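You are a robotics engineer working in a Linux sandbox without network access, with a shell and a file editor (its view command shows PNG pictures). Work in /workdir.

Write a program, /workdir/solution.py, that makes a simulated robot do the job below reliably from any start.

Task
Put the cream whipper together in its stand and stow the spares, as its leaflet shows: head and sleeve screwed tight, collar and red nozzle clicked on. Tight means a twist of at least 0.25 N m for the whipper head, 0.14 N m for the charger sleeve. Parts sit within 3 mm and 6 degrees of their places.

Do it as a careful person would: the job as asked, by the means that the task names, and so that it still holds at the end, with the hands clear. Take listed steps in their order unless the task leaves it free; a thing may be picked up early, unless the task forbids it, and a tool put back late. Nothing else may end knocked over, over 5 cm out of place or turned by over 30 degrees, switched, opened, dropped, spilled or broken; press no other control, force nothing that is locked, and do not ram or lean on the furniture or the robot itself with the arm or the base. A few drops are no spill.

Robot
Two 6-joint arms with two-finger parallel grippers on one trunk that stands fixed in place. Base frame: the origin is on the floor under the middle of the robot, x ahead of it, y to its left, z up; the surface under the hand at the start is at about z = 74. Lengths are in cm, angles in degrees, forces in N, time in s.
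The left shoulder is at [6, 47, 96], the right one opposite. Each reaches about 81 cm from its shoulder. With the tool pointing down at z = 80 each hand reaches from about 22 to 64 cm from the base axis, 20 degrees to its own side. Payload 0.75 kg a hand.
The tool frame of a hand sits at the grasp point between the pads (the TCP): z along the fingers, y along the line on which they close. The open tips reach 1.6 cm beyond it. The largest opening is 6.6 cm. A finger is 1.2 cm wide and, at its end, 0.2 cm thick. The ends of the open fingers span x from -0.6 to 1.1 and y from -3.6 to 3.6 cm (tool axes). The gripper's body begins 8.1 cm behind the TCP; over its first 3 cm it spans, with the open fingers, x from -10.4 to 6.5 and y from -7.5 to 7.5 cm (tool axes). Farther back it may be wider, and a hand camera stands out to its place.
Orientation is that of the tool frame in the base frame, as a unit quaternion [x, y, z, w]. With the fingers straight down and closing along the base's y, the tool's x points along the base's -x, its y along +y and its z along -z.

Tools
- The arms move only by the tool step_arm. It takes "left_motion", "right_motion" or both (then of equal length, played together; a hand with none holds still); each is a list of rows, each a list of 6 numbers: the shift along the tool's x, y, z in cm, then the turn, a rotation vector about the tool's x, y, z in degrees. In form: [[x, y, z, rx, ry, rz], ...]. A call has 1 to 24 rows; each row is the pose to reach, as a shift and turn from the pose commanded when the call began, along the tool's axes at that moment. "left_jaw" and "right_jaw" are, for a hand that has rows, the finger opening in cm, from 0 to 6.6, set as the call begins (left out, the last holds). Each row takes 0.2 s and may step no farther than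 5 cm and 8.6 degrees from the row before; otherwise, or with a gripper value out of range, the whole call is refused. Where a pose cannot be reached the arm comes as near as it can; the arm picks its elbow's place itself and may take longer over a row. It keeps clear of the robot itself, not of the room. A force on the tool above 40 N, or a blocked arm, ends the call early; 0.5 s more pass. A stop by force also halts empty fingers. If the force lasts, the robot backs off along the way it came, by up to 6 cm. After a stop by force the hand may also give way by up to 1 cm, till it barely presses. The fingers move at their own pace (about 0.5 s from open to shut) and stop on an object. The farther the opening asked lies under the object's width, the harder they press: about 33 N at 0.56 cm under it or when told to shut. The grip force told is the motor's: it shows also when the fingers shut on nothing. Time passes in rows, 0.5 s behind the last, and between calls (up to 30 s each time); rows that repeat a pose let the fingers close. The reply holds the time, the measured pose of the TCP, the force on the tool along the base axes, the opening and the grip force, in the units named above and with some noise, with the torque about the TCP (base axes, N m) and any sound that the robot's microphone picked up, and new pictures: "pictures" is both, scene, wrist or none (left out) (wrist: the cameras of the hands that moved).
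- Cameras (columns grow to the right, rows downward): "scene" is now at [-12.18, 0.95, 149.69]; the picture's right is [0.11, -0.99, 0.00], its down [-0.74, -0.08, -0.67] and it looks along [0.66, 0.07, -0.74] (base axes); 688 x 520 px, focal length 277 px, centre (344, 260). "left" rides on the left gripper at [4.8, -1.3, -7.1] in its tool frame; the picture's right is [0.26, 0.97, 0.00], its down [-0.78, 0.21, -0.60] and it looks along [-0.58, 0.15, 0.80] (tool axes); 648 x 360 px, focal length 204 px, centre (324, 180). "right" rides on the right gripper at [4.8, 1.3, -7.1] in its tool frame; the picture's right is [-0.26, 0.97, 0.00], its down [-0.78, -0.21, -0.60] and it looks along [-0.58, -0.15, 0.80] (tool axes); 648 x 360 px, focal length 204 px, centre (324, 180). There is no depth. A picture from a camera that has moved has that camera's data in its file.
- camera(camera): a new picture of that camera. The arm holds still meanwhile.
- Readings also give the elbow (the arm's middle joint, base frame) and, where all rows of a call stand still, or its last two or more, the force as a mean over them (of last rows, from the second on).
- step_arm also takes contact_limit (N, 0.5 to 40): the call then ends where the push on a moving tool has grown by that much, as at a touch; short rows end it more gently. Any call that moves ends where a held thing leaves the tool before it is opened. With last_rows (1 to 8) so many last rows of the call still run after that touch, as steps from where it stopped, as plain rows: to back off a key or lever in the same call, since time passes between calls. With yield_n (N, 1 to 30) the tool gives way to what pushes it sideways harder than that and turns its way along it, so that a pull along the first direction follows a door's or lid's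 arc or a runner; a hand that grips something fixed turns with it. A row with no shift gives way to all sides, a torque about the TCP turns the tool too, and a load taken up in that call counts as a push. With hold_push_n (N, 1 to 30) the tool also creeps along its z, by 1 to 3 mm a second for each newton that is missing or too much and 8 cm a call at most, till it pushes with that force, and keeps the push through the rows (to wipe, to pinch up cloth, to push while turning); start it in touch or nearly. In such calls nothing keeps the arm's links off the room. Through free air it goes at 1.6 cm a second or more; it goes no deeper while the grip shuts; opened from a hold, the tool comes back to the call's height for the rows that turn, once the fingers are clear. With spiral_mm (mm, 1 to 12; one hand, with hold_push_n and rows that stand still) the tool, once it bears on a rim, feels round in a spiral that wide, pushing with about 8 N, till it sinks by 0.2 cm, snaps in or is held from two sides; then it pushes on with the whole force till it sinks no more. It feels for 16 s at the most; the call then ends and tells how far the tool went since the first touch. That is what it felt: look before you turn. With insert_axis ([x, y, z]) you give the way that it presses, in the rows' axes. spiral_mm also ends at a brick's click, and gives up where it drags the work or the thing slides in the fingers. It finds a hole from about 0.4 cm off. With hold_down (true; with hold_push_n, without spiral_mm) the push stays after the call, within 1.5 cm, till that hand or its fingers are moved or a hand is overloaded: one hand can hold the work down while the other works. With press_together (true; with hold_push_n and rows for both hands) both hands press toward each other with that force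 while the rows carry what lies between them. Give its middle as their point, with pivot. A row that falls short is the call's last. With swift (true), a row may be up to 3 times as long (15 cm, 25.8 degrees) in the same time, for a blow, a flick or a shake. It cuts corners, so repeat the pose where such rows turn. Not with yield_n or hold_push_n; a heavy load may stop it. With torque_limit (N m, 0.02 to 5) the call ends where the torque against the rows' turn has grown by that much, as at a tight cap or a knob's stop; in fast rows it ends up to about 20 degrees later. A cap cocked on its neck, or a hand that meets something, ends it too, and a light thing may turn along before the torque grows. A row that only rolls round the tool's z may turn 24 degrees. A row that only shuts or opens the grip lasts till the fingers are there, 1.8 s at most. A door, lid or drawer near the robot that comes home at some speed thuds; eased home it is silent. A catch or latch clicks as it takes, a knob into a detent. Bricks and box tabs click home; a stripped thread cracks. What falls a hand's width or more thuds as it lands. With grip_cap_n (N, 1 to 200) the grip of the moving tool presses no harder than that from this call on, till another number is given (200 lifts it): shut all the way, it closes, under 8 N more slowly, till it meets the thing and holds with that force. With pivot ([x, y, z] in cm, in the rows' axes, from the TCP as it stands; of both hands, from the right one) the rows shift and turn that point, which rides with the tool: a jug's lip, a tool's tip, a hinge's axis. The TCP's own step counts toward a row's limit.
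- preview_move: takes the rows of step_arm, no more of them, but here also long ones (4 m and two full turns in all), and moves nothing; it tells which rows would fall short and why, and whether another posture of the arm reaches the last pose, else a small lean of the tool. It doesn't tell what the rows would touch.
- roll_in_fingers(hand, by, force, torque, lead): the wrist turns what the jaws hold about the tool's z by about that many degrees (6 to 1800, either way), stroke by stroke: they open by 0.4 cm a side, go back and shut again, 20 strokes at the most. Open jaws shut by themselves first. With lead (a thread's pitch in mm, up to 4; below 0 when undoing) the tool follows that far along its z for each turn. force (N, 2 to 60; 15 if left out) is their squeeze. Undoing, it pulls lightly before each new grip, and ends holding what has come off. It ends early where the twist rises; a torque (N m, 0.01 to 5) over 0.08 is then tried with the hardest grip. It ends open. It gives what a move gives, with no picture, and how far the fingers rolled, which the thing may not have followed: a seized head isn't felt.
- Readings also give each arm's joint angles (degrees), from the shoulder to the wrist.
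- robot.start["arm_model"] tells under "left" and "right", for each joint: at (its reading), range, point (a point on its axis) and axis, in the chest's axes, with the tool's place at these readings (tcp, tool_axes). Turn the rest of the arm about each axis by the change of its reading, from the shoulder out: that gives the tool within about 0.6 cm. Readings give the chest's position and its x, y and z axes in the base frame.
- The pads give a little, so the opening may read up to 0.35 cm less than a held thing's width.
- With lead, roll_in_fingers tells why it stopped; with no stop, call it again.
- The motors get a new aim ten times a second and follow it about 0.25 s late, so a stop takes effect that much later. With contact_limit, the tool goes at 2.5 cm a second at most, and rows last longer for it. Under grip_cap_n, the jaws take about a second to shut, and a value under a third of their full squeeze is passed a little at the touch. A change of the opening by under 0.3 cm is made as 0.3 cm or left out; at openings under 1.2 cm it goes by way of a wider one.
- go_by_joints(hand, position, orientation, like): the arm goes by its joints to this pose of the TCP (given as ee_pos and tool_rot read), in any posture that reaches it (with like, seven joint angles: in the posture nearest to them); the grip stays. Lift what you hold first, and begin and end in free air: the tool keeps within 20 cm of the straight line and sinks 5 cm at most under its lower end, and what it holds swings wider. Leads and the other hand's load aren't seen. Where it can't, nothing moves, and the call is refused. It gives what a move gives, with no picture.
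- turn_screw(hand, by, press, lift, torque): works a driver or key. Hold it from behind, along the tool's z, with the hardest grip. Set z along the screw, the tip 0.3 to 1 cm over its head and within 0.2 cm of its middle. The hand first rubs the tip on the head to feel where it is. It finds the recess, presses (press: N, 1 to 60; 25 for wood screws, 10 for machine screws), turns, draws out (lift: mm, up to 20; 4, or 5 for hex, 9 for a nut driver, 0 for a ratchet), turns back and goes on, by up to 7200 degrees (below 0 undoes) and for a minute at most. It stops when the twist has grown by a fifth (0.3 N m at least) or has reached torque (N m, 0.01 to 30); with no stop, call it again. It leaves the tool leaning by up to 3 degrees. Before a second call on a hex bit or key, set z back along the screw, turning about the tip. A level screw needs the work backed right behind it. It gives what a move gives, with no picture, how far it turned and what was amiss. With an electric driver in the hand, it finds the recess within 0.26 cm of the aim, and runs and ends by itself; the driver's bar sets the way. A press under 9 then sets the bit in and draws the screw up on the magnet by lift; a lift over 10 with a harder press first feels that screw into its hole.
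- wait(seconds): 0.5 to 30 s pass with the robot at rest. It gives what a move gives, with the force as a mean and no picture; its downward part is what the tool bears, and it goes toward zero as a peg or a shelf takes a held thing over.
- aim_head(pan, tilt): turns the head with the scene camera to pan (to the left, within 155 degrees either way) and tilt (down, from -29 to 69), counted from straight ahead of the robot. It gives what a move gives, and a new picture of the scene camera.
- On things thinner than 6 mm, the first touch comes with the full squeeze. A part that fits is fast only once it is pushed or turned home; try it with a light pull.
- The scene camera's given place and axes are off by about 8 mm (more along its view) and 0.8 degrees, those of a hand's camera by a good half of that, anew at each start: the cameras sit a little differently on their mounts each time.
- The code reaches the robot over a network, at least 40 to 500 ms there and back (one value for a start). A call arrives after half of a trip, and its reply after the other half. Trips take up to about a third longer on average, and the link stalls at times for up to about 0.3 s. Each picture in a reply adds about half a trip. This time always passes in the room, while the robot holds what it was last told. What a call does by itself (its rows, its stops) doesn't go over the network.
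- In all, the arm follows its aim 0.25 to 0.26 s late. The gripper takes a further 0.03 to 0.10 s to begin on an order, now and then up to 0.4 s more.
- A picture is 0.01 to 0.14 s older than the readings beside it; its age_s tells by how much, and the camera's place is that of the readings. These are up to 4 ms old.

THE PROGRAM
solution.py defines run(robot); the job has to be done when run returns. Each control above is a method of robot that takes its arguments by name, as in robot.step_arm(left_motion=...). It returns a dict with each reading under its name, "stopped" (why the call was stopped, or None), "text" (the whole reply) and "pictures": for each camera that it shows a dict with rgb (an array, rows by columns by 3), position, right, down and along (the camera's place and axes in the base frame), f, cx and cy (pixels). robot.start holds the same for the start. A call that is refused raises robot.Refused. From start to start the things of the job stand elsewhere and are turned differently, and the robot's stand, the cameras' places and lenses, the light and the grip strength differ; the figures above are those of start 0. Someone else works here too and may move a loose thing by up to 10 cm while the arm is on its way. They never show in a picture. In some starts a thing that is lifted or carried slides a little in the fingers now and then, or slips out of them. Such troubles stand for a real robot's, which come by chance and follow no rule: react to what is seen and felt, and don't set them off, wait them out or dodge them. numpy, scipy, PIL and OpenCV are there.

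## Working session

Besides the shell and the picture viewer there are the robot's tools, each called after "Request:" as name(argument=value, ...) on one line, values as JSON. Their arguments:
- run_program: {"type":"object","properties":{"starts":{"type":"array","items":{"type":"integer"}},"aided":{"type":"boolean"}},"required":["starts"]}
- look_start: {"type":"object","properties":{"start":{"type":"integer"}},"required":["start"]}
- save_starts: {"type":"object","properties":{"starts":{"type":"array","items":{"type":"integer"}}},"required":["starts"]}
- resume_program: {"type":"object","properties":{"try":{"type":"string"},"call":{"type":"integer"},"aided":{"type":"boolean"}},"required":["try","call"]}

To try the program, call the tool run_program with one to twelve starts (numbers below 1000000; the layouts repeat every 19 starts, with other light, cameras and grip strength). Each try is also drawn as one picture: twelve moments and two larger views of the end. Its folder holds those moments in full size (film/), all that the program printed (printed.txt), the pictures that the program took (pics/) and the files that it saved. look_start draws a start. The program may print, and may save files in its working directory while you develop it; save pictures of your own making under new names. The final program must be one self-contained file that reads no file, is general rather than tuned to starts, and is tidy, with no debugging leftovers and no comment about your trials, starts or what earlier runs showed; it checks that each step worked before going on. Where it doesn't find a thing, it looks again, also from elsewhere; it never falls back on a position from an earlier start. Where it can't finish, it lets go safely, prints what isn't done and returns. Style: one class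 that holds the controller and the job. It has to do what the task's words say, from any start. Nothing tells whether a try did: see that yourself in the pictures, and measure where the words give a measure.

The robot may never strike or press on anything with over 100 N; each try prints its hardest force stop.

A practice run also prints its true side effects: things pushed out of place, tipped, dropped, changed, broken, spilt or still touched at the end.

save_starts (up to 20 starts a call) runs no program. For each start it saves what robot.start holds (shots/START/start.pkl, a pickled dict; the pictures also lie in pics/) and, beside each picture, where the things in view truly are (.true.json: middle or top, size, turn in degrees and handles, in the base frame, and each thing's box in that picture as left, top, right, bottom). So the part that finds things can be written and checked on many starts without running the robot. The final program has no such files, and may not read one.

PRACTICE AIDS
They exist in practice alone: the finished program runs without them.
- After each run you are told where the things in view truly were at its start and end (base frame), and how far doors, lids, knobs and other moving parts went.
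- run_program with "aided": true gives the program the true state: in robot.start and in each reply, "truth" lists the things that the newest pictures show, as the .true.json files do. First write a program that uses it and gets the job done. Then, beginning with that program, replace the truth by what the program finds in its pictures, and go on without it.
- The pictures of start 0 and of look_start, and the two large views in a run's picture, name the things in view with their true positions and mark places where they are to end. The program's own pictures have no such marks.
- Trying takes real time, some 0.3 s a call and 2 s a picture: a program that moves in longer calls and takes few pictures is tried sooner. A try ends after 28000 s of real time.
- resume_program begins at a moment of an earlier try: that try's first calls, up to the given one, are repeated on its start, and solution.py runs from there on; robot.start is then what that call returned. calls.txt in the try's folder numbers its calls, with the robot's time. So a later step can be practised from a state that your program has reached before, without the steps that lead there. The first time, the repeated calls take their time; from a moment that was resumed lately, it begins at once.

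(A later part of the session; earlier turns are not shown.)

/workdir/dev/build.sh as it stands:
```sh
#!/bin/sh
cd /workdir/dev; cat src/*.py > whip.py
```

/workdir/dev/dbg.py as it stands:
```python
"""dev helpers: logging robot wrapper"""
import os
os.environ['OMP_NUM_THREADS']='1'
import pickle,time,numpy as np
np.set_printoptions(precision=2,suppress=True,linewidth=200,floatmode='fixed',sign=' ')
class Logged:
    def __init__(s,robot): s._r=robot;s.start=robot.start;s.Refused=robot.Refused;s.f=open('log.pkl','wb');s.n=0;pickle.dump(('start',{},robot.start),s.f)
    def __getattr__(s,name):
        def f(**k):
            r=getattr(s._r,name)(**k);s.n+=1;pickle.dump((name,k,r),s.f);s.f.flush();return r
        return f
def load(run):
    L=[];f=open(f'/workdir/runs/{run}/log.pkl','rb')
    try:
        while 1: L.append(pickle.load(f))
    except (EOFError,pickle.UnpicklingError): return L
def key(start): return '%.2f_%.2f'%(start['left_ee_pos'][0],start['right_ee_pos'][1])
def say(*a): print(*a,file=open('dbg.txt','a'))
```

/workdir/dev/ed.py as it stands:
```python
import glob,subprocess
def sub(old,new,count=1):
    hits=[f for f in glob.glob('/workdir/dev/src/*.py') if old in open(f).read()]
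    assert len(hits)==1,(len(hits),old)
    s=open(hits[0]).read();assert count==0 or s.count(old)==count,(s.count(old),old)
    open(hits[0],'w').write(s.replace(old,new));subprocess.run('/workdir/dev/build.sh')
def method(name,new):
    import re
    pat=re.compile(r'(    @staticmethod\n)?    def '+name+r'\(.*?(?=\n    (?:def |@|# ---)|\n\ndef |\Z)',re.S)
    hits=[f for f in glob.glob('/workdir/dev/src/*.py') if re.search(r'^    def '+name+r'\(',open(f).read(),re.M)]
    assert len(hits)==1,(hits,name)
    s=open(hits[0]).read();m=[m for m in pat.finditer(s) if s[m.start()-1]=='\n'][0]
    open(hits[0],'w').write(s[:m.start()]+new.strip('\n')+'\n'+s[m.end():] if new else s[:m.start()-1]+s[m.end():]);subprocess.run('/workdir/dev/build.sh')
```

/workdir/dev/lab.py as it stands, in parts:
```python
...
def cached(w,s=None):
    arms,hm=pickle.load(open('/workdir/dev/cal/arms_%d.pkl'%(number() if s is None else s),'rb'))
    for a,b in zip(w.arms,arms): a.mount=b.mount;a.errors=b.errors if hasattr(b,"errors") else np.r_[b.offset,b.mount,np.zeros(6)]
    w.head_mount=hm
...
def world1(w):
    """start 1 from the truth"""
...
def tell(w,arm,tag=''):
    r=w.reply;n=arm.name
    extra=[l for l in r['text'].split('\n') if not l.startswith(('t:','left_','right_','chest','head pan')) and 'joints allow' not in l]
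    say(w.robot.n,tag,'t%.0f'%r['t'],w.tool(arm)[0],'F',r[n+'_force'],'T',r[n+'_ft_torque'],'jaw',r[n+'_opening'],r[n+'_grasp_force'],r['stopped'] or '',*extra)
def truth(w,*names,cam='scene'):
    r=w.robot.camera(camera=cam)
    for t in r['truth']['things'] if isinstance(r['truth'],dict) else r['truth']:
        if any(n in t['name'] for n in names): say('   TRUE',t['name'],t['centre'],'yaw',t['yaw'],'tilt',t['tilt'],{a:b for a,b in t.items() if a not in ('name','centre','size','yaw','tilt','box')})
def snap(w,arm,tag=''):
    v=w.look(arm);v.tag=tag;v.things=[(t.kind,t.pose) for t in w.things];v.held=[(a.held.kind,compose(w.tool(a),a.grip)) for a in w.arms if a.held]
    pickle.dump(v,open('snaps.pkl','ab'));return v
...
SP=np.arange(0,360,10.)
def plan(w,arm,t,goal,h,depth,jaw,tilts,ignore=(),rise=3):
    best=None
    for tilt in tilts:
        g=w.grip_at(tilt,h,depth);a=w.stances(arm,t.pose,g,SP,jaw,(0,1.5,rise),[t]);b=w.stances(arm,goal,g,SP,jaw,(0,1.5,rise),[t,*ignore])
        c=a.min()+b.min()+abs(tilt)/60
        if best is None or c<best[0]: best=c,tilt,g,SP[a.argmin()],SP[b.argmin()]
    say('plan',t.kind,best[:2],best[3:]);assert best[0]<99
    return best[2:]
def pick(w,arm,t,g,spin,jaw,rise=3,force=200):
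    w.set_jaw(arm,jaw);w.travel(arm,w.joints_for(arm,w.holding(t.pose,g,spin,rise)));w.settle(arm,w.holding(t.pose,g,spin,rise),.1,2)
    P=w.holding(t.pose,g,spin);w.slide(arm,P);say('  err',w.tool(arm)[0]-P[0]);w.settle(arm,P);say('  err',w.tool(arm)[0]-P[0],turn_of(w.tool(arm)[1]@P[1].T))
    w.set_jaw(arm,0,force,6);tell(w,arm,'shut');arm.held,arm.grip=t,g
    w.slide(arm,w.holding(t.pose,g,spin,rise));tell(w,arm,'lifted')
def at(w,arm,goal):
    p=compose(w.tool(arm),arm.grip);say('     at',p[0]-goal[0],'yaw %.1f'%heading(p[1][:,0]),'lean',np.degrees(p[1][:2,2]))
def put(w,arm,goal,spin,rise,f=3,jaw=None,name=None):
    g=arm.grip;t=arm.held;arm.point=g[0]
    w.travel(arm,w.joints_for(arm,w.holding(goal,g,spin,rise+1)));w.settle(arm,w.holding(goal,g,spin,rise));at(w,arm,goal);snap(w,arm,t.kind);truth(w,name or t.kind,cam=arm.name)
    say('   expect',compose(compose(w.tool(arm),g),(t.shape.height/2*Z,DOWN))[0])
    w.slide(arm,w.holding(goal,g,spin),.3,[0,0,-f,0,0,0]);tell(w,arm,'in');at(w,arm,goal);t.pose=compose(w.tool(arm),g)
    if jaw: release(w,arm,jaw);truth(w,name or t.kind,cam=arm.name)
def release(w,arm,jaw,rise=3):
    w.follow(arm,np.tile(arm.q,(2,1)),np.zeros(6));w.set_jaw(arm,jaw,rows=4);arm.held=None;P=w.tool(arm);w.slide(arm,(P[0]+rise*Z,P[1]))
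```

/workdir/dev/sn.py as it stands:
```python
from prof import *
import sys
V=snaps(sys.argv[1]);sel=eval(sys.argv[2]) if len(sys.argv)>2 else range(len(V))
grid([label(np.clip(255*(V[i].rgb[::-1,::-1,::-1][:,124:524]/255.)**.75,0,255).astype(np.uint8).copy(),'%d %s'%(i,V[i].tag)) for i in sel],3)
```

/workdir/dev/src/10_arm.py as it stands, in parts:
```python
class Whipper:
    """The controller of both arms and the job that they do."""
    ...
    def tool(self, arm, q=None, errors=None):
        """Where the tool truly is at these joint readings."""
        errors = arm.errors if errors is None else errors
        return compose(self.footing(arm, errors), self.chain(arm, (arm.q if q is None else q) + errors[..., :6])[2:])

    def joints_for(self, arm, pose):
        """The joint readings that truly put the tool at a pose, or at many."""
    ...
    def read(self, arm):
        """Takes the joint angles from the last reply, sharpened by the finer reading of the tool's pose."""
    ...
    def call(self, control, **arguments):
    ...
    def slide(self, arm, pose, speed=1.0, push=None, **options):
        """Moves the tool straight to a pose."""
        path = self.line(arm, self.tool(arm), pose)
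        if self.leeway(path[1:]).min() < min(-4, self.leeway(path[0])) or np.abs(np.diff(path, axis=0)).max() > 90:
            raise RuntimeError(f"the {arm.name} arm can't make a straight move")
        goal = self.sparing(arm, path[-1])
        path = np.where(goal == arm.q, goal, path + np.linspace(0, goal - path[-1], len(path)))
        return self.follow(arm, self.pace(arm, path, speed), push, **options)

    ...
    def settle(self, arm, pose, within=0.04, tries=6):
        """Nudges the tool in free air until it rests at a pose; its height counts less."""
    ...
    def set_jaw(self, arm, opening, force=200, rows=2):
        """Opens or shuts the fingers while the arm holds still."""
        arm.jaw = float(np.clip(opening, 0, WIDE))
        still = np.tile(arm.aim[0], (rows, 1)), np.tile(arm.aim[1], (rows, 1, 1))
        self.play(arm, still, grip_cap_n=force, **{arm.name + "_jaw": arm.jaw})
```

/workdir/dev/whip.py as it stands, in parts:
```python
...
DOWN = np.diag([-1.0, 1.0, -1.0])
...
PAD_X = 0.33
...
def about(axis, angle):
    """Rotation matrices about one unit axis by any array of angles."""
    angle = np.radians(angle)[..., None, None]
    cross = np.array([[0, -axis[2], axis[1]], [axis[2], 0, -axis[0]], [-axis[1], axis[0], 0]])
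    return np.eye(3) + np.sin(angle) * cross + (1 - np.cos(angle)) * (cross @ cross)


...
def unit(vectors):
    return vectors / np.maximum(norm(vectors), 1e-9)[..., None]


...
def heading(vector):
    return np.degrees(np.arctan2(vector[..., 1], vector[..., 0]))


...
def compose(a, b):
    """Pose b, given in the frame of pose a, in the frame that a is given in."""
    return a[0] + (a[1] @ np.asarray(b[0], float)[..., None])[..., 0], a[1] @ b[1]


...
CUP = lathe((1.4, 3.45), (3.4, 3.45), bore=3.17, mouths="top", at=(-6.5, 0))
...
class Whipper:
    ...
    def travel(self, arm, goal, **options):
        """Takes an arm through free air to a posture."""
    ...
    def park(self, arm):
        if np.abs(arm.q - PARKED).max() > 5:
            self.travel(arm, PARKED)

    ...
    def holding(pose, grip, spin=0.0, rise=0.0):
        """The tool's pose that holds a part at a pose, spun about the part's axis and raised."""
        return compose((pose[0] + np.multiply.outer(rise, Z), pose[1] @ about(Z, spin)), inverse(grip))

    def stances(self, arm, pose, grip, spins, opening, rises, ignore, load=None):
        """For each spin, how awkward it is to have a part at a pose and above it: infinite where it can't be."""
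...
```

View /workdir/runs/020_start1/pics/000_scene.png

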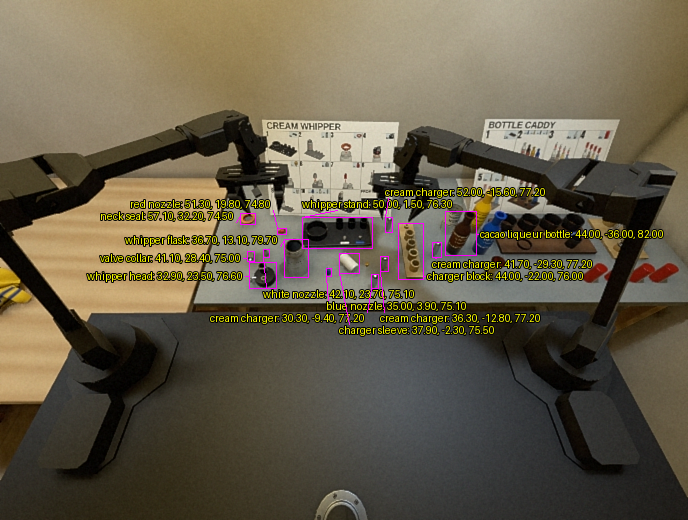

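```bash
cd /workdir && ./py - <<'E'
from ed import *
method('grip_at','''    @staticmethod
    def grip_at(tilt, height, depth, aside=0.0):
        """A part's pose in the tool frame, pinched at a height of its own, so far along the fingers."""
        rotation = about(Y, tilt) @ DOWN
        return np.array([PAD_X, aside, depth]) - height * rotation[:, 2], rotation
''')
s=open('dev/lab.py').read()
s=s.replace("def plan(w,arm,t,goal,h,depth,jaw,tilts,ignore=(),rise=3):","def plan(w,arm,t,goal,h,depth,jaw,tilts,ignore=(),rise=3,aside=0):").replace("g=w.grip_at(tilt,h,depth);a=","g=w.grip_at(tilt,h,depth,aside);a=")
s+='''
def save(w,name,*extra): pickle.dump((w.arms,w.things,w.head_mount,extra),open('/workdir/dev/state_%s.pkl'%name,'wb'));say('saved',name,'at call',w.robot.n)
def restore(w,name):
    w.arms,w.things,w.head_mount,extra=pickle.load(open('/workdir/dev/state_%s.pkl'%name,'rb'));return extra
'''
open('dev/lab.py','w').write(s)
E
cat > solution.py <<'E'
import sys;sys.path.insert(0,'/workdir/dev')
from lab import *
def run(robot):
    w=Whipper(Logged(robot));cached(w);T=world1(w);L,R=w.arms;I=np.eye(3)
    w.park(R)
    goal=compose(T.stand.pose,(CUP.at+1.4*Z,I))
    g,a,b=plan(w,L,T.flask,goal,10.8,1,6.6,range(-40,41,10),rise=3.5)
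    pick(w,L,T.flask,g,a,6.6);put(w,L,goal,b,2.5,4,6.6)
    top=(np.r_[T.flask.pose[0][:2],86.9],I);goal=(top[0]-.8*Z,I)
    g,a,b=plan(w,L,T.seal,goal,.95,1.1,2.2,range(-30,31,10),[T.flask],aside=2.09)
    pick(w,L,T.seal,g,a,2.2,force=15);put(w,L,goal,b,1.3,3,2.0);snap(w,L)
    w.call('wait',seconds=.5);save(w,'a',T)
    goal=(top[0]-1*Z,I)
    best=None
    for tilt in (-30,-20,20,30):
        g=w.grip_at(tilt,1.3,.9);A=w.stances(L,T.head.pose,g,SP,6.6,(0,3),[T.head])+np.where(np.abs(np.sin(np.radians(SP)))<.6,99,0);B=w.stances(L,goal,g,SP,6.6,(0,3),[T.head,T.flask,T.seal])
        say(tilt,A.min(),SP[B<99])
        if best is None or A.min()+B.min()<best[0]: best=A.min()+B.min(),g,SP[A.argmin()],SP[B.argmin()],tilt
    _,g,a,b,tilt=best;say(tilt,a,b)
    pick(w,L,T.head,g,a,6.6)
    best=None
    for tilt in (-80,-70,-60,60,70,80):
      for h in (5,6.5):
        gh=w.grip_at(tilt,h,.6);A=w.stances(R,T.flask.pose,gh,SP,6.6,(0,),[T.flask,T.seal]);say(tilt,h,A.min(),SP[A<99])
        if best is None or A.min()-abs(tilt)/30<best[0]: best=A.min()-abs(tilt)/30,gh,SP[A.argmin()]
    P=w.holding((T.flask.pose[0],I),best[1],best[2]+heading(T.flask.pose[1][:,0]));P0=P[0]-5*unit(P[1][:,2]*[1,1,0]),P[1]
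    w.travel(R,w.joints_for(R,P0));w.settle(R,P0,.1);w.slide(R,P);w.settle(R,P);w.set_jaw(R,0,rows=5);tell(w,R,'holds');snap(w,R);truth(w,'flask')
    put(w,L,goal,b,1.8,4);truth(w,'head','seal','flask',cam='left');snap(w,L);snap(w,R)
    w.call('wait',seconds=.5);save(w,'b',T,b)
E
```

```text
(no output)
```

Request:
run_program(starts=[1], aided=true)

```text
start 1: the program ran to its end; ended at 178 s after 92 calls; force stops 0; side effects: cw bottle is still touched; cw head is still touched; picture: runs/021_start1/film.png
truly, at the start (base frame, cm): whipper stand middle [50.0, 1.5, 76.3], turned -88.0 degrees; whipper flask middle [36.7, 13.1, 79.7], turned -156.0 degrees; neck seal middle [57.1, 32.2, 74.5], turned 169.0 degrees; valve pin middle [37.5, -7.9, 74.8], turned -145.0 degrees; white nozzle middle [42.1, 23.7, 75.1], turned -76.0 degrees; blue nozzle middle [35.0, 3.9, 75.1], turned 137.0 degrees; cream charger middle [36.3, -12.8, 77.2], turned -53.0 degrees; cream charger middle [52.0, -15.6, 77.2], turned 58.0 degrees; cream charger middle [41.7, -29.3, 77.2], turned 159.0 degrees; cream charger middle [30.3, -9.4, 77.2], turned 18.0 degrees; whipper head middle [32.9, 23.5, 76.6], turned 10.0 degrees; valve collar middle [41.1, 28.4, 75.0], turned 26.0 degrees; red nozzle middle [51.3, 19.8, 74.8], turned 93.0 degrees; charger sleeve middle [37.9, -2.3, 75.5], turned 39.0 degrees; charger block middle [44.0, -22.0, 76.0], turned -90.0 degrees; cacao liqueur bottle middle [44.0, -36.0, 82.0], turned -90.0 degrees
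truly, at the end (base frame, cm): whipper stand middle [50.0, 1.5, 76.3], turned -88.0 degrees; whipper flask middle [49.9, 7.9, 81.2], turned 162.0 degrees; white nozzle middle [42.1, 23.7, 75.1], turned -76.0 degrees; blue nozzle middle [35.0, 3.9, 75.1], turned 137.0 degrees; cream charger middle [36.3, -12.8, 77.2], turned -53.0 degrees; cream charger middle [52.0, -15.6, 77.2], turned 58.0 degrees; cream charger middle [41.7, -29.3, 77.2], turned 159.0 degrees; cream charger middle [30.3, -9.4, 77.2], turned 18.0 degrees; whipper head middle [51.3, 8.1, 89.7], turned -89.0 degrees; valve collar middle [41.1, 28.4, 75.0], turned 26.0 degrees; red nozzle middle [51.3, 19.8, 74.8], turned 93.0 degrees; charger sleeve middle [37.9, -2.3, 75.5], turned 39.0 degrees; whipper leaflet middle [68.1, 3.5, 87.3], turned -92.0 degrees; charger block middle [44.0, -22.0, 76.0], turned -90.0 degrees; white rum bottle middle [53.0, -36.0, 82.0], turned -90.0 degrees; cacao liqueur bottle middle [44.0, -36.0, 82.0], turned -90.0 degrees
```

```bash
cd /workdir && cat $(ls -d runs/* | tail -1)/dbg.txt
```

```text
plan flask (np.float64(1.0865327438873666), 10) (np.float64(160.0), np.float64(50.0))
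  err [ 0.11 -0.09 -0.06]
  err [ 0.02  0.02 -0.01] [-0.16  0.52  0.27]
8 shut t18 [ 36.82  13.17  85.83] F [0.5, 1.8, 0.5] T [-0.05, 0.03, -0.08] jaw 4.95 32.6 
9 lifted t20 [ 36.77  13.08  88.82] F [-0.4, 0.4, -3.2] T [-0.04, -0.09, 0.01] jaw 4.95 33.0 
     at [ 0.04 -0.03  2.53] yaw -38.0 lean [ 0.17 -0.30]
   TRUE whipper flask [50.0, 7.8, 83.6] yaw 162.0 tilt 1 {'foot_top_z': [77.8, 89.4]}
   expect [ 49.83   7.94  83.68]
19 in t39 [ 49.85   7.88  87.22] F [6.3, -6.3, 4.4] T [0.09, 0.22, 0.05] jaw 4.95 33.0 
     at [ 0.04 -0.08 -0.03] yaw -38.1 lean [-0.40  0.26]
   TRUE whipper flask [49.8, 8.0, 81.1] yaw 162.0 tilt 0 {'foot_top_z': [75.4, 86.9]}
plan seal (np.float64(2.2204140054987263), 0) (np.float64(80.0), np.float64(220.0))
  err [ 0.23 -0.18  0.18]
  err [ 0.04 -0.05 -0.00] [ 0.37  0.18 -0.07]
34 shut t68 [ 55.07  32.59  76.05] F [-1.2, 0.3, 0.1] T [0.01, 0.0, 0.04] jaw 0.77 24.1 
35 lifted t70 [ 54.86  32.62  78.54] F [3.2, -1.6, -2.6] T [-0.03, -0.01, -0.05] jaw 0.77 23.6 
     at [-0.12  0.05  1.40] yaw -140.2 lean [-0.02 -0.66]
   TRUE neck seal [49.6, 8.0, 88.1] yaw 137.0 tilt 0 {'foot_top_z': [87.5, 88.7]}
   expect [ 49.70   7.96  88.05]
45 in t88 [ 48.34   9.22  88.58] F [8.1, -8.2, 6.8] T [-0.08, 0.08, -0.06] jaw 0.75 23.0 
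     at [ 0.15 -0.08  0.45] yaw -140.2 lean [-0.84 -0.16]
   TRUE neck seal [49.8, 7.9, 87.2] yaw 137.0 tilt 1 {'foot_top_z': [86.6, 87.8]}
saved a at call 51
-30 1.5218105062343654 [  60.00   70.00   80.00   90.00  100.00  110.00  120.00  130.00  150.00  160.00  170.00  180.00  190.00  200.00  210.00  220.00]
-20 1.461418584784052 [  60.00   70.00   80.00   90.00  100.00  110.00  120.00  130.00  150.00  160.00  170.00  180.00  190.00  200.00  210.00  220.00]
20 1.458349149378131 [   0.00   10.00   20.00   30.00   40.00  240.00  250.00  260.00  270.00  280.00  290.00  300.00  310.00  320.00  330.00  340.00  350.00]
30 1.5181394160044333 [   0.00   10.00   20.00   30.00   40.00  240.00  250.00  260.00  270.00  280.00  290.00  300.00  310.00  320.00  330.00  340.00  350.00]
20 50.0 320.0
  err [-0.00  0.07  0.04]
  err [ 0.05 -0.09  0.01] [-0.30  0.49 -0.02]
63 shut t123 [ 33.03  22.57  76.28] F [-2.3, 3.4, -0.3] T [-0.11, -0.01, -0.07] jaw 5.92 32.8 
64 lifted t126 [ 33.08  22.50  79.36] F [0.9, -0.9, -1.7] T [-0.05, 0.03, -0.03] jaw 5.92 33.3 
-80 5 inf []
-80 6.5 inf []
-70 5 inf []
-70 6.5 inf []
-60 5 3.830963409486838 [ 280.00]
-60 6.5 1.7759545970637354 [ 280.00  290.00  300.00]
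60 5 1.2573112508678372 [  60.00   70.00   80.00  100.00  110.00  120.00]
60 6.5 0.970642850380177 [  60.00   70.00   80.00  100.00  110.00  120.00]
70 5 1.3228238026508237 [  60.00   70.00   80.00  100.00  110.00  120.00]
70 6.5 0.9540493995850294 [  60.00   70.00   80.00  100.00  110.00  120.00]
80 5 2.6430549945353525 [ 70.00]
80 6.5 1.4268550962137443 [  60.00   70.00   80.00  100.00  110.00]
76 holds t155 [ 49.48   7.56  82.45] F [2.1, 1.3, -0.8] T [0.02, 0.21, 0.06] jaw 5.88 33.0 
   TRUE whipper flask [49.8, 7.9, 81.2] yaw 162.0 tilt 0 {'foot_top_z': [75.4, 86.9]}
     at [ 0.03  0.06  1.80] yaw -39.8 lean [ 0.63 -0.83]
   TRUE whipper head [50.8, 7.9, 90.3] yaw -90.0 tilt 0 {'foot_top_z': [87.6, 92.9]}
   expect [ 49.87   7.94  90.30]
88 in t175 [ 50.36   8.11  89.36] F [1.7, 2.3, 16.2] T [-1.03, 1.1, -0.58] jaw 5.92 32.7 
     at [ 0.57  0.14  1.21] yaw -39.1 lean [-0.72  1.21]
   TRUE whipper flask [49.9, 7.9, 81.2] yaw 161.0 tilt 0 {'foot_top_z': [75.4, 86.9]}
   TRUE neck seal [50.0, 7.8, 87.2] yaw 137.0 tilt 1 {'foot_top_z': [86.6, 87.8]}
   TRUE whipper head [51.3, 8.1, 89.7] yaw -89.0 tilt 2 {'foot_top_z': [86.9, 92.5]}
saved b at call 92
```

```bash
cd /workdir && ./py dev/sn.py 021_start1 "[1,2,3,4,5,6]"
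```

```text
(no output)
```

View /tmp/a.png

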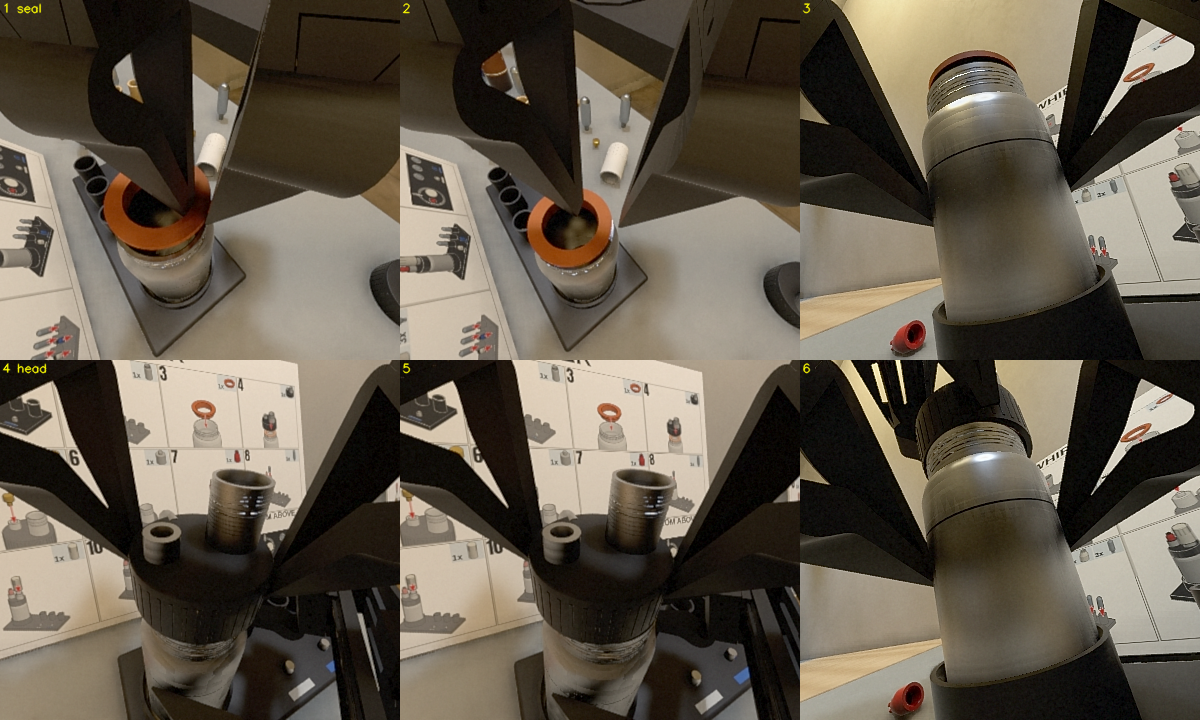

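```bash
cd /workdir && cat > solution.py <<'E'
import sys;sys.path.insert(0,'/workdir/dev')
from lab import *
def run(robot):
    w=Whipper(Logged(robot));T,=restore(w,'a');L,R=w.arms;I=np.eye(3)
    top=(np.r_[T.flask.pose[0][:2],86.9],I);goal=(top[0]-.8*Z,I)
    g=w.grip_at(0,1.1,1.6);L.point=np.array([PAD_X,0,1.6]);L.grip=g
    w.set_jaw(L,4.0);w.settle(L,w.holding(goal,g,220,1.0));at(w,L,goal)
    for f in (0,3,6,10,15,20):
        w.slide(L,w.holding(goal,g,220),.3,[0,0,-f,0,0,0]);tell(w,L,'press %d'%f);at(w,L,goal);truth(w,'seal',cam='left')
    release(w,L,4);truth(w,'seal',cam='left')
E
```

```text
(no output)
```

Request:
resume_program(try="runs/021_start1", call=51, aided=true)

```text
start 1: the program crashed; ended at 124 s after 21 calls; force stops 0; side effects: none; picture: runs/022_start1/film.png
truly, at the start (base frame, cm): whipper stand middle [50.0, 1.5, 76.3], turned -88.0 degrees; whipper flask middle [36.7, 13.1, 79.7], turned -156.0 degrees; neck seal middle [57.1, 32.2, 74.5], turned 169.0 degrees; valve pin middle [37.5, -7.9, 74.8], turned -145.0 degrees; white nozzle middle [42.1, 23.7, 75.1], turned -76.0 degrees; blue nozzle middle [35.0, 3.9, 75.1], turned 137.0 degrees; cream charger middle [36.3, -12.8, 77.2], turned -53.0 degrees; cream charger middle [52.0, -15.6, 77.2], turned 58.0 degrees; cream charger middle [41.7, -29.3, 77.2], turned 159.0 degrees; cream charger middle [30.3, -9.4, 77.2], turned 18.0 degrees; whipper head middle [32.9, 23.5, 76.6], turned 10.0 degrees; valve collar middle [41.1, 28.4, 75.0], turned 26.0 degrees; red nozzle middle [51.3, 19.8, 74.8], turned 93.0 degrees; charger sleeve middle [37.9, -2.3, 75.5], turned 39.0 degrees; charger block middle [44.0, -22.0, 76.0], turned -90.0 degrees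; cacao liqueur bottle middle [44.0, -36.0, 82.0], turned -90.0 degrees
truly, at the end (base frame, cm): whipper stand middle [50.0, 1.5, 76.3], turned -88.0 degrees; whipper flask middle [49.8, 8.0, 81.1], turned 162.0 degrees; neck seal middle [49.8, 7.9, 86.6], turned 137.0 degrees; valve pin middle [37.5, -7.9, 74.8], turned -145.0 degrees; white nozzle middle [42.1, 23.7, 75.1], turned -76.0 degrees; blue nozzle middle [35.0, 3.9, 75.1], turned 137.0 degrees; cream charger middle [36.3, -12.8, 77.2], turned -53.0 degrees; cream charger middle [52.0, -15.6, 77.2], turned 58.0 degrees; cream charger middle [41.7, -29.3, 77.2], turned 159.0 degrees; cream charger middle [30.3, -9.4, 77.2], turned 18.0 degrees; whipper head middle [32.9, 23.5, 76.6], turned 10.0 degrees; valve collar middle [41.1, 28.4, 75.0], turned 26.0 degrees; red nozzle middle [51.3, 19.8, 74.8], turned 93.0 degrees; charger sleeve middle [37.9, -2.3, 75.5], turned 39.0 degrees; whipper leaflet middle [68.1, 3.5, 87.3], turned -92.0 degrees; charger block middle [44.0, -22.0, 76.0], turned -90.0 degrees
Traceback (most recent call last):
  File "solution.py", line 10, in run
    release(w,L,4);truth(w,'seal',cam='left')
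    ~~~~~~~^^^^^^^
  File "/workdir/dev/lab.py", line 107, in release
    w.follow(arm,np.tile(arm.q,(2,1)),np.zeros(6));w.set_jaw(arm,jaw,rows=4);arm.held=None;P=w.tool(arm);w.slide(arm,(P[0]+rise*Z,P[1]))
                                                                                                         ~~~~~~~^^^^^^^^^^^^^^^^^^^^^^^^
  File "/workdir/dev/whip.py", line 352, in slide
    raise RuntimeError(f"the {arm.name} arm can't make a straight move")
RuntimeError: the left arm can't make a straight move
```

```bash
cd /workdir && cat $(ls -d runs/* | tail -1)/dbg.txt
```

```text
     at [ 0.04  0.01  1.41] yaw -140.2 lean [-0.08  0.24]
8 press 0 t112 [ 49.57   7.64  89.20] F [6.4, -5.8, 7.7] T [0.02, 0.17, -0.01] jaw 3.96 0.0 
     at [-0.01 -0.07  0.40] yaw -140.2 lean [ 0.39  0.17]
   TRUE neck seal [49.8, 7.9, 87.1] yaw 137.0 tilt 0 {'foot_top_z': [86.5, 87.6]}
10 press 3 t114 [ 49.57   7.69  88.99] F [-7.5, 6.7, 3.2] T [-0.19, -0.11, 0.04] jaw 3.96 0.2 
     at [-0.02 -0.01  0.19] yaw -140.1 lean [ 0.54 -0.08]
   TRUE neck seal [49.8, 7.9, 86.9] yaw 137.0 tilt 1 {'foot_top_z': [86.3, 87.5]}
12 press 6 t116 [ 49.57   7.69  88.78] F [7.3, -8.4, 9.8] T [-0.04, 0.06, 0.03] jaw 3.96 0.2 
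     at [-0.01 -0.02 -0.02] yaw -140.1 lean [ 0.45  0.01]
   TRUE neck seal [49.8, 7.9, 86.7] yaw 137.0 tilt 0 {'foot_top_z': [86.1, 87.2]}
14 press 10 t117 [ 49.55   7.69  88.78] F [8.9, -7.6, 10.6] T [-0.03, 0.05, -0.02] jaw 3.96 0.4 
     at [-0.02 -0.02 -0.02] yaw -140.1 lean [ 0.27  0.18]
   TRUE neck seal [49.8, 7.9, 86.7] yaw 137.0 tilt 0 {'foot_top_z': [86.1, 87.2]}
16 press 15 t119 [ 49.56   7.70  88.77] F [3.9, -4.4, 14.2] T [-0.18, -0.07, 0.0] jaw 3.98 0.3 
     at [-0.01 -0.01 -0.03] yaw -140.1 lean [ 0.25  0.19]
   TRUE neck seal [49.8, 7.9, 86.6] yaw 137.0 tilt 0 {'foot_top_z': [86.1, 87.2]}
18 press 20 t120 [ 49.55   7.71  88.76] F [6.4, -6.2, 19.3] T [0.02, 0.2, -0.02] jaw 3.98 0.3 
     at [-0.02 -0.00 -0.04] yaw -140.1 lean [ 0.19  0.25]
   TRUE neck seal [49.8, 7.9, 86.6] yaw 137.0 tilt 0 {'foot_top_z': [86.1, 87.2]}
```

```bash
cd /workdir && cat > solution.py <<'E'
import sys;sys.path.insert(0,'/workdir/dev')
from lab import *
def run(robot):
    w=Whipper(Logged(robot));T,=restore(w,'a');L,R=w.arms;I=np.eye(3)
    top=(np.r_[T.flask.pose[0][:2],86.9],I);goal=(top[0]-.8*Z,I)
    g=w.grip_at(0,1.1,1.6);L.point=np.array([PAD_X,0,1.6]);L.grip=g
    w.set_jaw(L,4.0);w.settle(L,w.holding(goal,g,220,1.0));at(w,L,goal)
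    w.slide(L,w.holding(goal,g,220),.3,[0,0,-12,0,0,0]);tell(w,L,'press');at(w,L,goal)
    release(w,L,4,1.5);T.seal.pose=goal
    goal=(top[0]-.3*Z,I)
    g=w.grip_at(20,1.3,.9);a=50;b=20
    pick(w,L,T.head,g,a,6.6)
    gh=w.grip_at(70,6.5,.6);A=w.stances(R,T.flask.pose,gh,SP,6.6,(0,),[T.flask,T.seal])
    P=w.holding((T.flask.pose[0],I),gh,SP[A.argmin()]+heading(T.flask.pose[1][:,0]));P0=P[0]-5*unit(P[1][:,2]*[1,1,0]),P[1]
    w.travel(R,w.joints_for(R,P0));w.settle(R,P0,.1);w.slide(R,P);w.settle(R,P);w.set_jaw(R,0,rows=5);tell(w,R,'holds');truth(w,'flask')
    L.point=g[0];w.travel(L,w.joints_for(L,w.holding(goal,g,b,2)));w.settle(L,w.holding(goal,g,b,1));at(w,L,goal)
    for f in (0,2,5):
        w.slide(L,w.holding(goal,g,b),.3,[0,0,-f,0,0,0]);tell(w,L,'press %d'%f);at(w,L,goal)
    truth(w,'head','seal','flask',cam='left');snap(w,R)
    w.call('wait',seconds=.5);save(w,'b',T,b,goal)
    z=compose(w.tool(L),g)[0][2]
    for s in range(b,-121,-20):
        w.slide(L,w.holding((np.r_[goal[0][:2],z],I),g,s),1,[0,0,-5,0,0,0]);tell(w,L,'turn %d'%s);at(w,L,goal);z=compose(w.tool(L),g)[0][2]
    truth(w,'head','seal','flask',cam='left');snap(w,R)
E
```

```text
(no output)
```

Request:
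resume_program(try="runs/021_start1", call=51, aided=true)

```text
start 1: the program crashed; ended at 114 s after 10 calls; force stops 0; side effects: cw seal is still touched; picture: runs/023_start1/film.png
truly, at the start (base frame, cm): whipper stand middle [50.0, 1.5, 76.3], turned -88.0 degrees; whipper flask middle [36.7, 13.1, 79.7], turned -156.0 degrees; neck seal middle [57.1, 32.2, 74.5], turned 169.0 degrees; valve pin middle [37.5, -7.9, 74.8], turned -145.0 degrees; white nozzle middle [42.1, 23.7, 75.1], turned -76.0 degrees; blue nozzle middle [35.0, 3.9, 75.1], turned 137.0 degrees; cream charger middle [36.3, -12.8, 77.2], turned -53.0 degrees; cream charger middle [52.0, -15.6, 77.2], turned 58.0 degrees; cream charger middle [41.7, -29.3, 77.2], turned 159.0 degrees; cream charger middle [30.3, -9.4, 77.2], turned 18.0 degrees; whipper head middle [32.9, 23.5, 76.6], turned 10.0 degrees; valve collar middle [41.1, 28.4, 75.0], turned 26.0 degrees; red nozzle middle [51.3, 19.8, 74.8], turned 93.0 degrees; charger sleeve middle [37.9, -2.3, 75.5], turned 39.0 degrees; charger block middle [44.0, -22.0, 76.0], turned -90.0 degrees; cacao liqueur bottle middle [44.0, -36.0, 82.0], turned -90.0 degrees
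truly, at the end (base frame, cm): whipper stand middle [50.0, 1.5, 76.3], turned -88.0 degrees; whipper flask middle [49.8, 8.0, 81.2], turned 162.0 degrees; neck seal middle [49.8, 7.9, 86.7], turned 137.0 degrees; valve pin middle [37.5, -7.9, 74.8], turned -145.0 degrees; white nozzle middle [42.1, 23.7, 75.1], turned -76.0 degrees; blue nozzle middle [35.0, 3.9, 75.1], turned 137.0 degrees; cream charger middle [36.3, -12.8, 77.2], turned -53.0 degrees; cream charger middle [52.0, -15.6, 77.2], turned 58.0 degrees; cream charger middle [41.7, -29.3, 77.2], turned 159.0 degrees; cream charger middle [30.3, -9.4, 77.2], turned 18.0 degrees; whipper head middle [32.9, 23.5, 76.6], turned 10.0 degrees; valve collar middle [41.1, 28.4, 75.0], turned 26.0 degrees; red nozzle middle [51.3, 19.8, 74.8], turned 93.0 degrees; charger sleeve middle [37.9, -2.3, 75.5], turned 39.0 degrees; whipper leaflet middle [68.1, 3.5, 87.3], turned -92.0 degrees; charger block middle [44.0, -22.0, 76.0], turned -90.0 degrees
Traceback (most recent call last):
  File "solution.py", line 9, in run
    release(w,L,4,1.5);T.seal.pose=goal
    ~~~~~~~^^^^^^^^^^^
  File "/workdir/dev/lab.py", line 107, in release
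    w.follow(arm,np.tile(arm.q,(2,1)),np.zeros(6));w.set_jaw(arm,jaw,rows=4);arm.held=None;P=w.tool(arm);w.slide(arm,(P[0]+rise*Z,P[1]))
                                                                                                         ~~~~~~~^^^^^^^^^^^^^^^^^^^^^^^^
  File "/workdir/dev/whip.py", line 352, in slide
    raise RuntimeError(f"the {arm.name} arm can't make a straight move")
RuntimeError: the left arm can't make a straight move
```

```bash
cd /workdir && cat $(ls -d runs/* | tail -1)/dbg.txt
```

```text
     at [ 0.03  0.01  1.00] yaw -140.1 lean [ 0.19  0.08]
8 press t111 [ 49.59   7.68  88.79] F [5.6, -4.3, 14.9] T [-0.08, 0.06, -0.06] jaw 3.96 0.1 
     at [-0.00 -0.01 -0.01] yaw -140.1 lean [ 0.61 -0.14]
```

```bash
cd /workdir && sed -i 's/release(w,L,4,1.5)/release(w,L,4,.5)/' solution.py && sed -i 's/if self.leeway(path\[1:\]).min() < min(-4, self.leeway(path\[0\]))/if self.leeway(path[1:]).min() < min(-8, self.leeway(path[0]))/' dev/src/10_arm.py && dev/build.sh
```

```text
(no output)
```

Request:
resume_program(try="runs/021_start1", call=51, aided=true)

```text
start 1: the program ran to its end; ended at 218 s after 61 calls; force stops 0; side effects: cw bottle is still touched; cw head is still touched; picture: runs/024_start1/film.png
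truly, at the start (base frame, cm): whipper stand middle [50.0, 1.5, 76.3], turned -88.0 degrees; whipper flask middle [36.7, 13.1, 79.7], turned -156.0 degrees; neck seal middle [57.1, 32.2, 74.5], turned 169.0 degrees; valve pin middle [37.5, -7.9, 74.8], turned -145.0 degrees; white nozzle middle [42.1, 23.7, 75.1], turned -76.0 degrees; blue nozzle middle [35.0, 3.9, 75.1], turned 137.0 degrees; cream charger middle [36.3, -12.8, 77.2], turned -53.0 degrees; cream charger middle [52.0, -15.6, 77.2], turned 58.0 degrees; cream charger middle [41.7, -29.3, 77.2], turned 159.0 degrees; cream charger middle [30.3, -9.4, 77.2], turned 18.0 degrees; whipper head middle [32.9, 23.5, 76.6], turned 10.0 degrees; valve collar middle [41.1, 28.4, 75.0], turned 26.0 degrees; red nozzle middle [51.3, 19.8, 74.8], turned 93.0 degrees; charger sleeve middle [37.9, -2.3, 75.5], turned 39.0 degrees; charger block middle [44.0, -22.0, 76.0], turned -90.0 degrees; cacao liqueur bottle middle [44.0, -36.0, 82.0], turned -90.0 degrees
truly, at the end (base frame, cm): whipper stand middle [50.0, 1.5, 76.3], turned -88.0 degrees; whipper flask middle [49.8, 7.9, 81.2], turned 164.0 degrees; white nozzle middle [42.1, 23.7, 75.1], turned -76.0 degrees; blue nozzle middle [35.0, 3.9, 75.1], turned 137.0 degrees; cream charger middle [36.3, -12.8, 77.2], turned -53.0 degrees; cream charger middle [52.0, -15.6, 77.2], turned 58.0 degrees; cream charger middle [41.7, -29.3, 77.2], turned 159.0 degrees; cream charger middle [30.3, -9.4, 77.2], turned 18.0 degrees; whipper head middle [50.0, 7.0, 88.8], turned -160.0 degrees; valve collar middle [41.1, 28.4, 75.0], turned 26.0 degrees; red nozzle middle [51.3, 19.8, 74.8], turned 93.0 degrees; charger sleeve middle [37.9, -2.3, 75.5], turned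 39.0 degrees; whipper leaflet middle [68.1, 3.5, 87.3], turned -92.0 degrees; charger block middle [44.0, -22.0, 76.0], turned -90.0 degrees; white rum bottle middle [53.0, -36.0, 82.0], turned -90.0 degrees; cacao liqueur bottle middle [44.0, -36.0, 82.0], turned -90.0 degrees
```

```bash
cd /workdir && cat $(ls -d runs/* | tail -1)/dbg.txt
```

```text
     at [ 0.01 -0.14  0.89] yaw -140.2 lean [ 0.31  0.39]
8 press t111 [ 49.57   7.70  88.80] F [-2.9, 3.6, 10.6] T [-0.16, -0.05, -0.02] jaw 3.96 0.1 
     at [-0.03  0.00 -0.01] yaw -140.2 lean [ 0.69 -0.22]
  err [ 0.09 -0.02  0.09]
  err [ 0.00 -0.03  0.01] [ 0.07  0.76  0.36]
21 shut t140 [ 33.00  22.60  76.27] F [2.5, -4.7, 0.1] T [0.1, 0.15, 0.0] jaw 5.92 32.6 
22 lifted t142 [ 32.93  22.60  79.15] F [3.1, -2.4, -2.9] T [-0.11, 0.04, -0.08] jaw 5.69 32.7 
37 holds t177 [ 49.55   7.59  82.47] F [1.4, -0.3, -0.4] T [-0.19, 0.09, 0.11] jaw 5.88 33.0 
   TRUE whipper flask [49.8, 7.9, 81.2] yaw 162.0 tilt 0 {'foot_top_z': [75.4, 86.9]}
     at [ 0.59  0.13  2.36] yaw 20.6 lean [-0.92  1.03]
46 press 0 t194 [ 50.37   8.10  91.21] F [-8.7, 16.9, 24.2] T [-1.72, 1.79, -0.67] jaw 5.69 32.7  left hand out of reach, approached as far as the arm can: row 1 (row 1: the arm would meet the other arm; short by 0.9 cm and 1.0 degrees)
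     at [ 0.59  0.15  2.35] yaw 20.6 lean [-0.91  1.00]
47 press 2 t196 [ 50.37   8.10  91.21] F [-10.0, 16.5, 24.3] T [-1.73, 1.71, -0.71] jaw 5.69 32.7  left hand out of reach, approached as far as the arm can: row 1 (row 1: the arm would meet the other arm; short by 1.0 cm and 1.0 degrees)
     at [ 0.59  0.15  2.35] yaw 20.6 lean [-0.91  1.00]
48 press 5 t197 [ 50.38   8.11  91.20] F [-8.1, 16.4, 23.7] T [-1.73, 1.74, -0.75] jaw 5.69 32.3  left hand out of reach, approached as far as the arm can: row 1 (row 1: the arm would meet the other arm; short by 1.1 cm and 1.0 degrees)
     at [ 0.60  0.16  2.34] yaw 20.6 lean [-0.95  0.93]
   TRUE whipper flask [49.9, 7.9, 81.2] yaw 162.0 tilt 0 {'foot_top_z': [75.4, 86.9]}
   TRUE neck seal [49.9, 7.9, 86.7] yaw 137.0 tilt 0 {'foot_top_z': [86.1, 87.2]}
   TRUE whipper head [51.0, 8.9, 89.8] yaw -26.0 tilt 1 {'foot_top_z': [87.2, 92.5]}
saved b at call 51
52 turn 20 t200 [ 50.39   8.17  91.15] F [-10.2, 16.3, 24.7] T [-1.78, 1.82, -0.67] jaw 5.69 32.9  left hand out of reach, approached as far as the arm can: row 1 (row 1: the arm would meet the other arm; short by 0.8 cm and 1.0 degrees)
     at [ 0.60  0.22  2.29] yaw 20.8 lean [-0.79  0.72]
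53 turn 0 t202 [ 50.89   8.40  90.49] F [11.9, -5.5, 22.5] T [-1.34, 1.64, -0.03] jaw 5.71 33.3  left hand out of reach, approached as far as the arm can: row 5 (row 5: the arm would meet the other arm; short by 0.3 cm and 6.0 degrees)
     at [ 1.11  0.47  1.63] yaw 10.5 lean [-0.95  0.42]
54 turn -20 t205 [ 50.50   8.37  90.41] F [18.7, -11.6, 21.2] T [-0.95, 1.69, 1.18] jaw 5.73 33.2 
     at [ 0.66  0.41  1.55] yaw -17.4 lean [ 0.48  1.06]
55 turn -40 t207 [ 49.77   8.08  90.01] F [7.7, -3.4, 17.6] T [-0.51, 0.2, 0.45] jaw 5.73 32.8 
     at [-0.07  0.18  1.15] yaw -39.8 lean [ 0.67 -0.37]
56 turn -60 t210 [ 49.55   8.26  89.66] F [-4.8, 8.9, 23.6] T [-0.21, -0.31, 0.2] jaw 5.8 33.3 
     at [-0.27  0.38  0.80] yaw -60.8 lean [-0.11 -0.88]
57 turn -80 t212 [ 49.73   8.31  89.58] F [-7.2, 11.2, 26.1] T [-0.22, -0.16, 0.19] jaw 5.81 33.2 
     at [-0.09  0.45  0.72] yaw -80.3 lean [ 0.11 -1.27]
58 turn -100 t214 [ 49.90   8.39  89.51] F [-7.2, 11.5, 25.1] T [-0.37, -0.25, 0.17] jaw 5.8 32.8 
     at [ 0.09  0.51  0.65] yaw -100.1 lean [-0.13 -0.69]
59 turn -120 t216 [ 49.99   8.37  89.49] F [-6.7, 9.6, 23.9] T [-0.62, -0.33, 0.25] jaw 5.8 32.9 
     at [ 0.20  0.46  0.63] yaw -119.9 lean [-0.56 -0.12]
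   TRUE whipper flask [49.8, 7.9, 81.2] yaw 164.0 tilt 1 {'foot_top_z': [75.4, 87.0]}
   TRUE neck seal [49.7, 7.9, 86.7] yaw 134.0 tilt 1 {'foot_top_z': [86.1, 87.3]}
   TRUE whipper head [50.0, 7.0, 88.8] yaw -160.0 tilt 1 {'foot_top_z': [86.2, 91.5]}
```

```bash
cd /workdir && ls runs/024_start1/film runs/024_start1/pics; ./py -c "
import cv2,glob
f=sorted(glob.glob('runs/024_start1/film/*'));print([cv2.imread(x).shape for x in f][-3:])"
```

```text
runs/024_start1/film:
00_95s.png
01_100s.png
02_113s.png
03_123s.png
04_130s.png
05_148s.png
06_157s.png
07_177s.png
08_178s.png
09_189s.png
10_210s.png
11_218s.png

runs/024_start1/pics:
117_scene.json
117_scene.png
129_left.json
129_left.png
130_right.json
130_right.png
142_left.json
142_left.png
143_right.json
143_right.png
[(400, 640, 3), (400, 640, 3), (400, 640, 3)]
```

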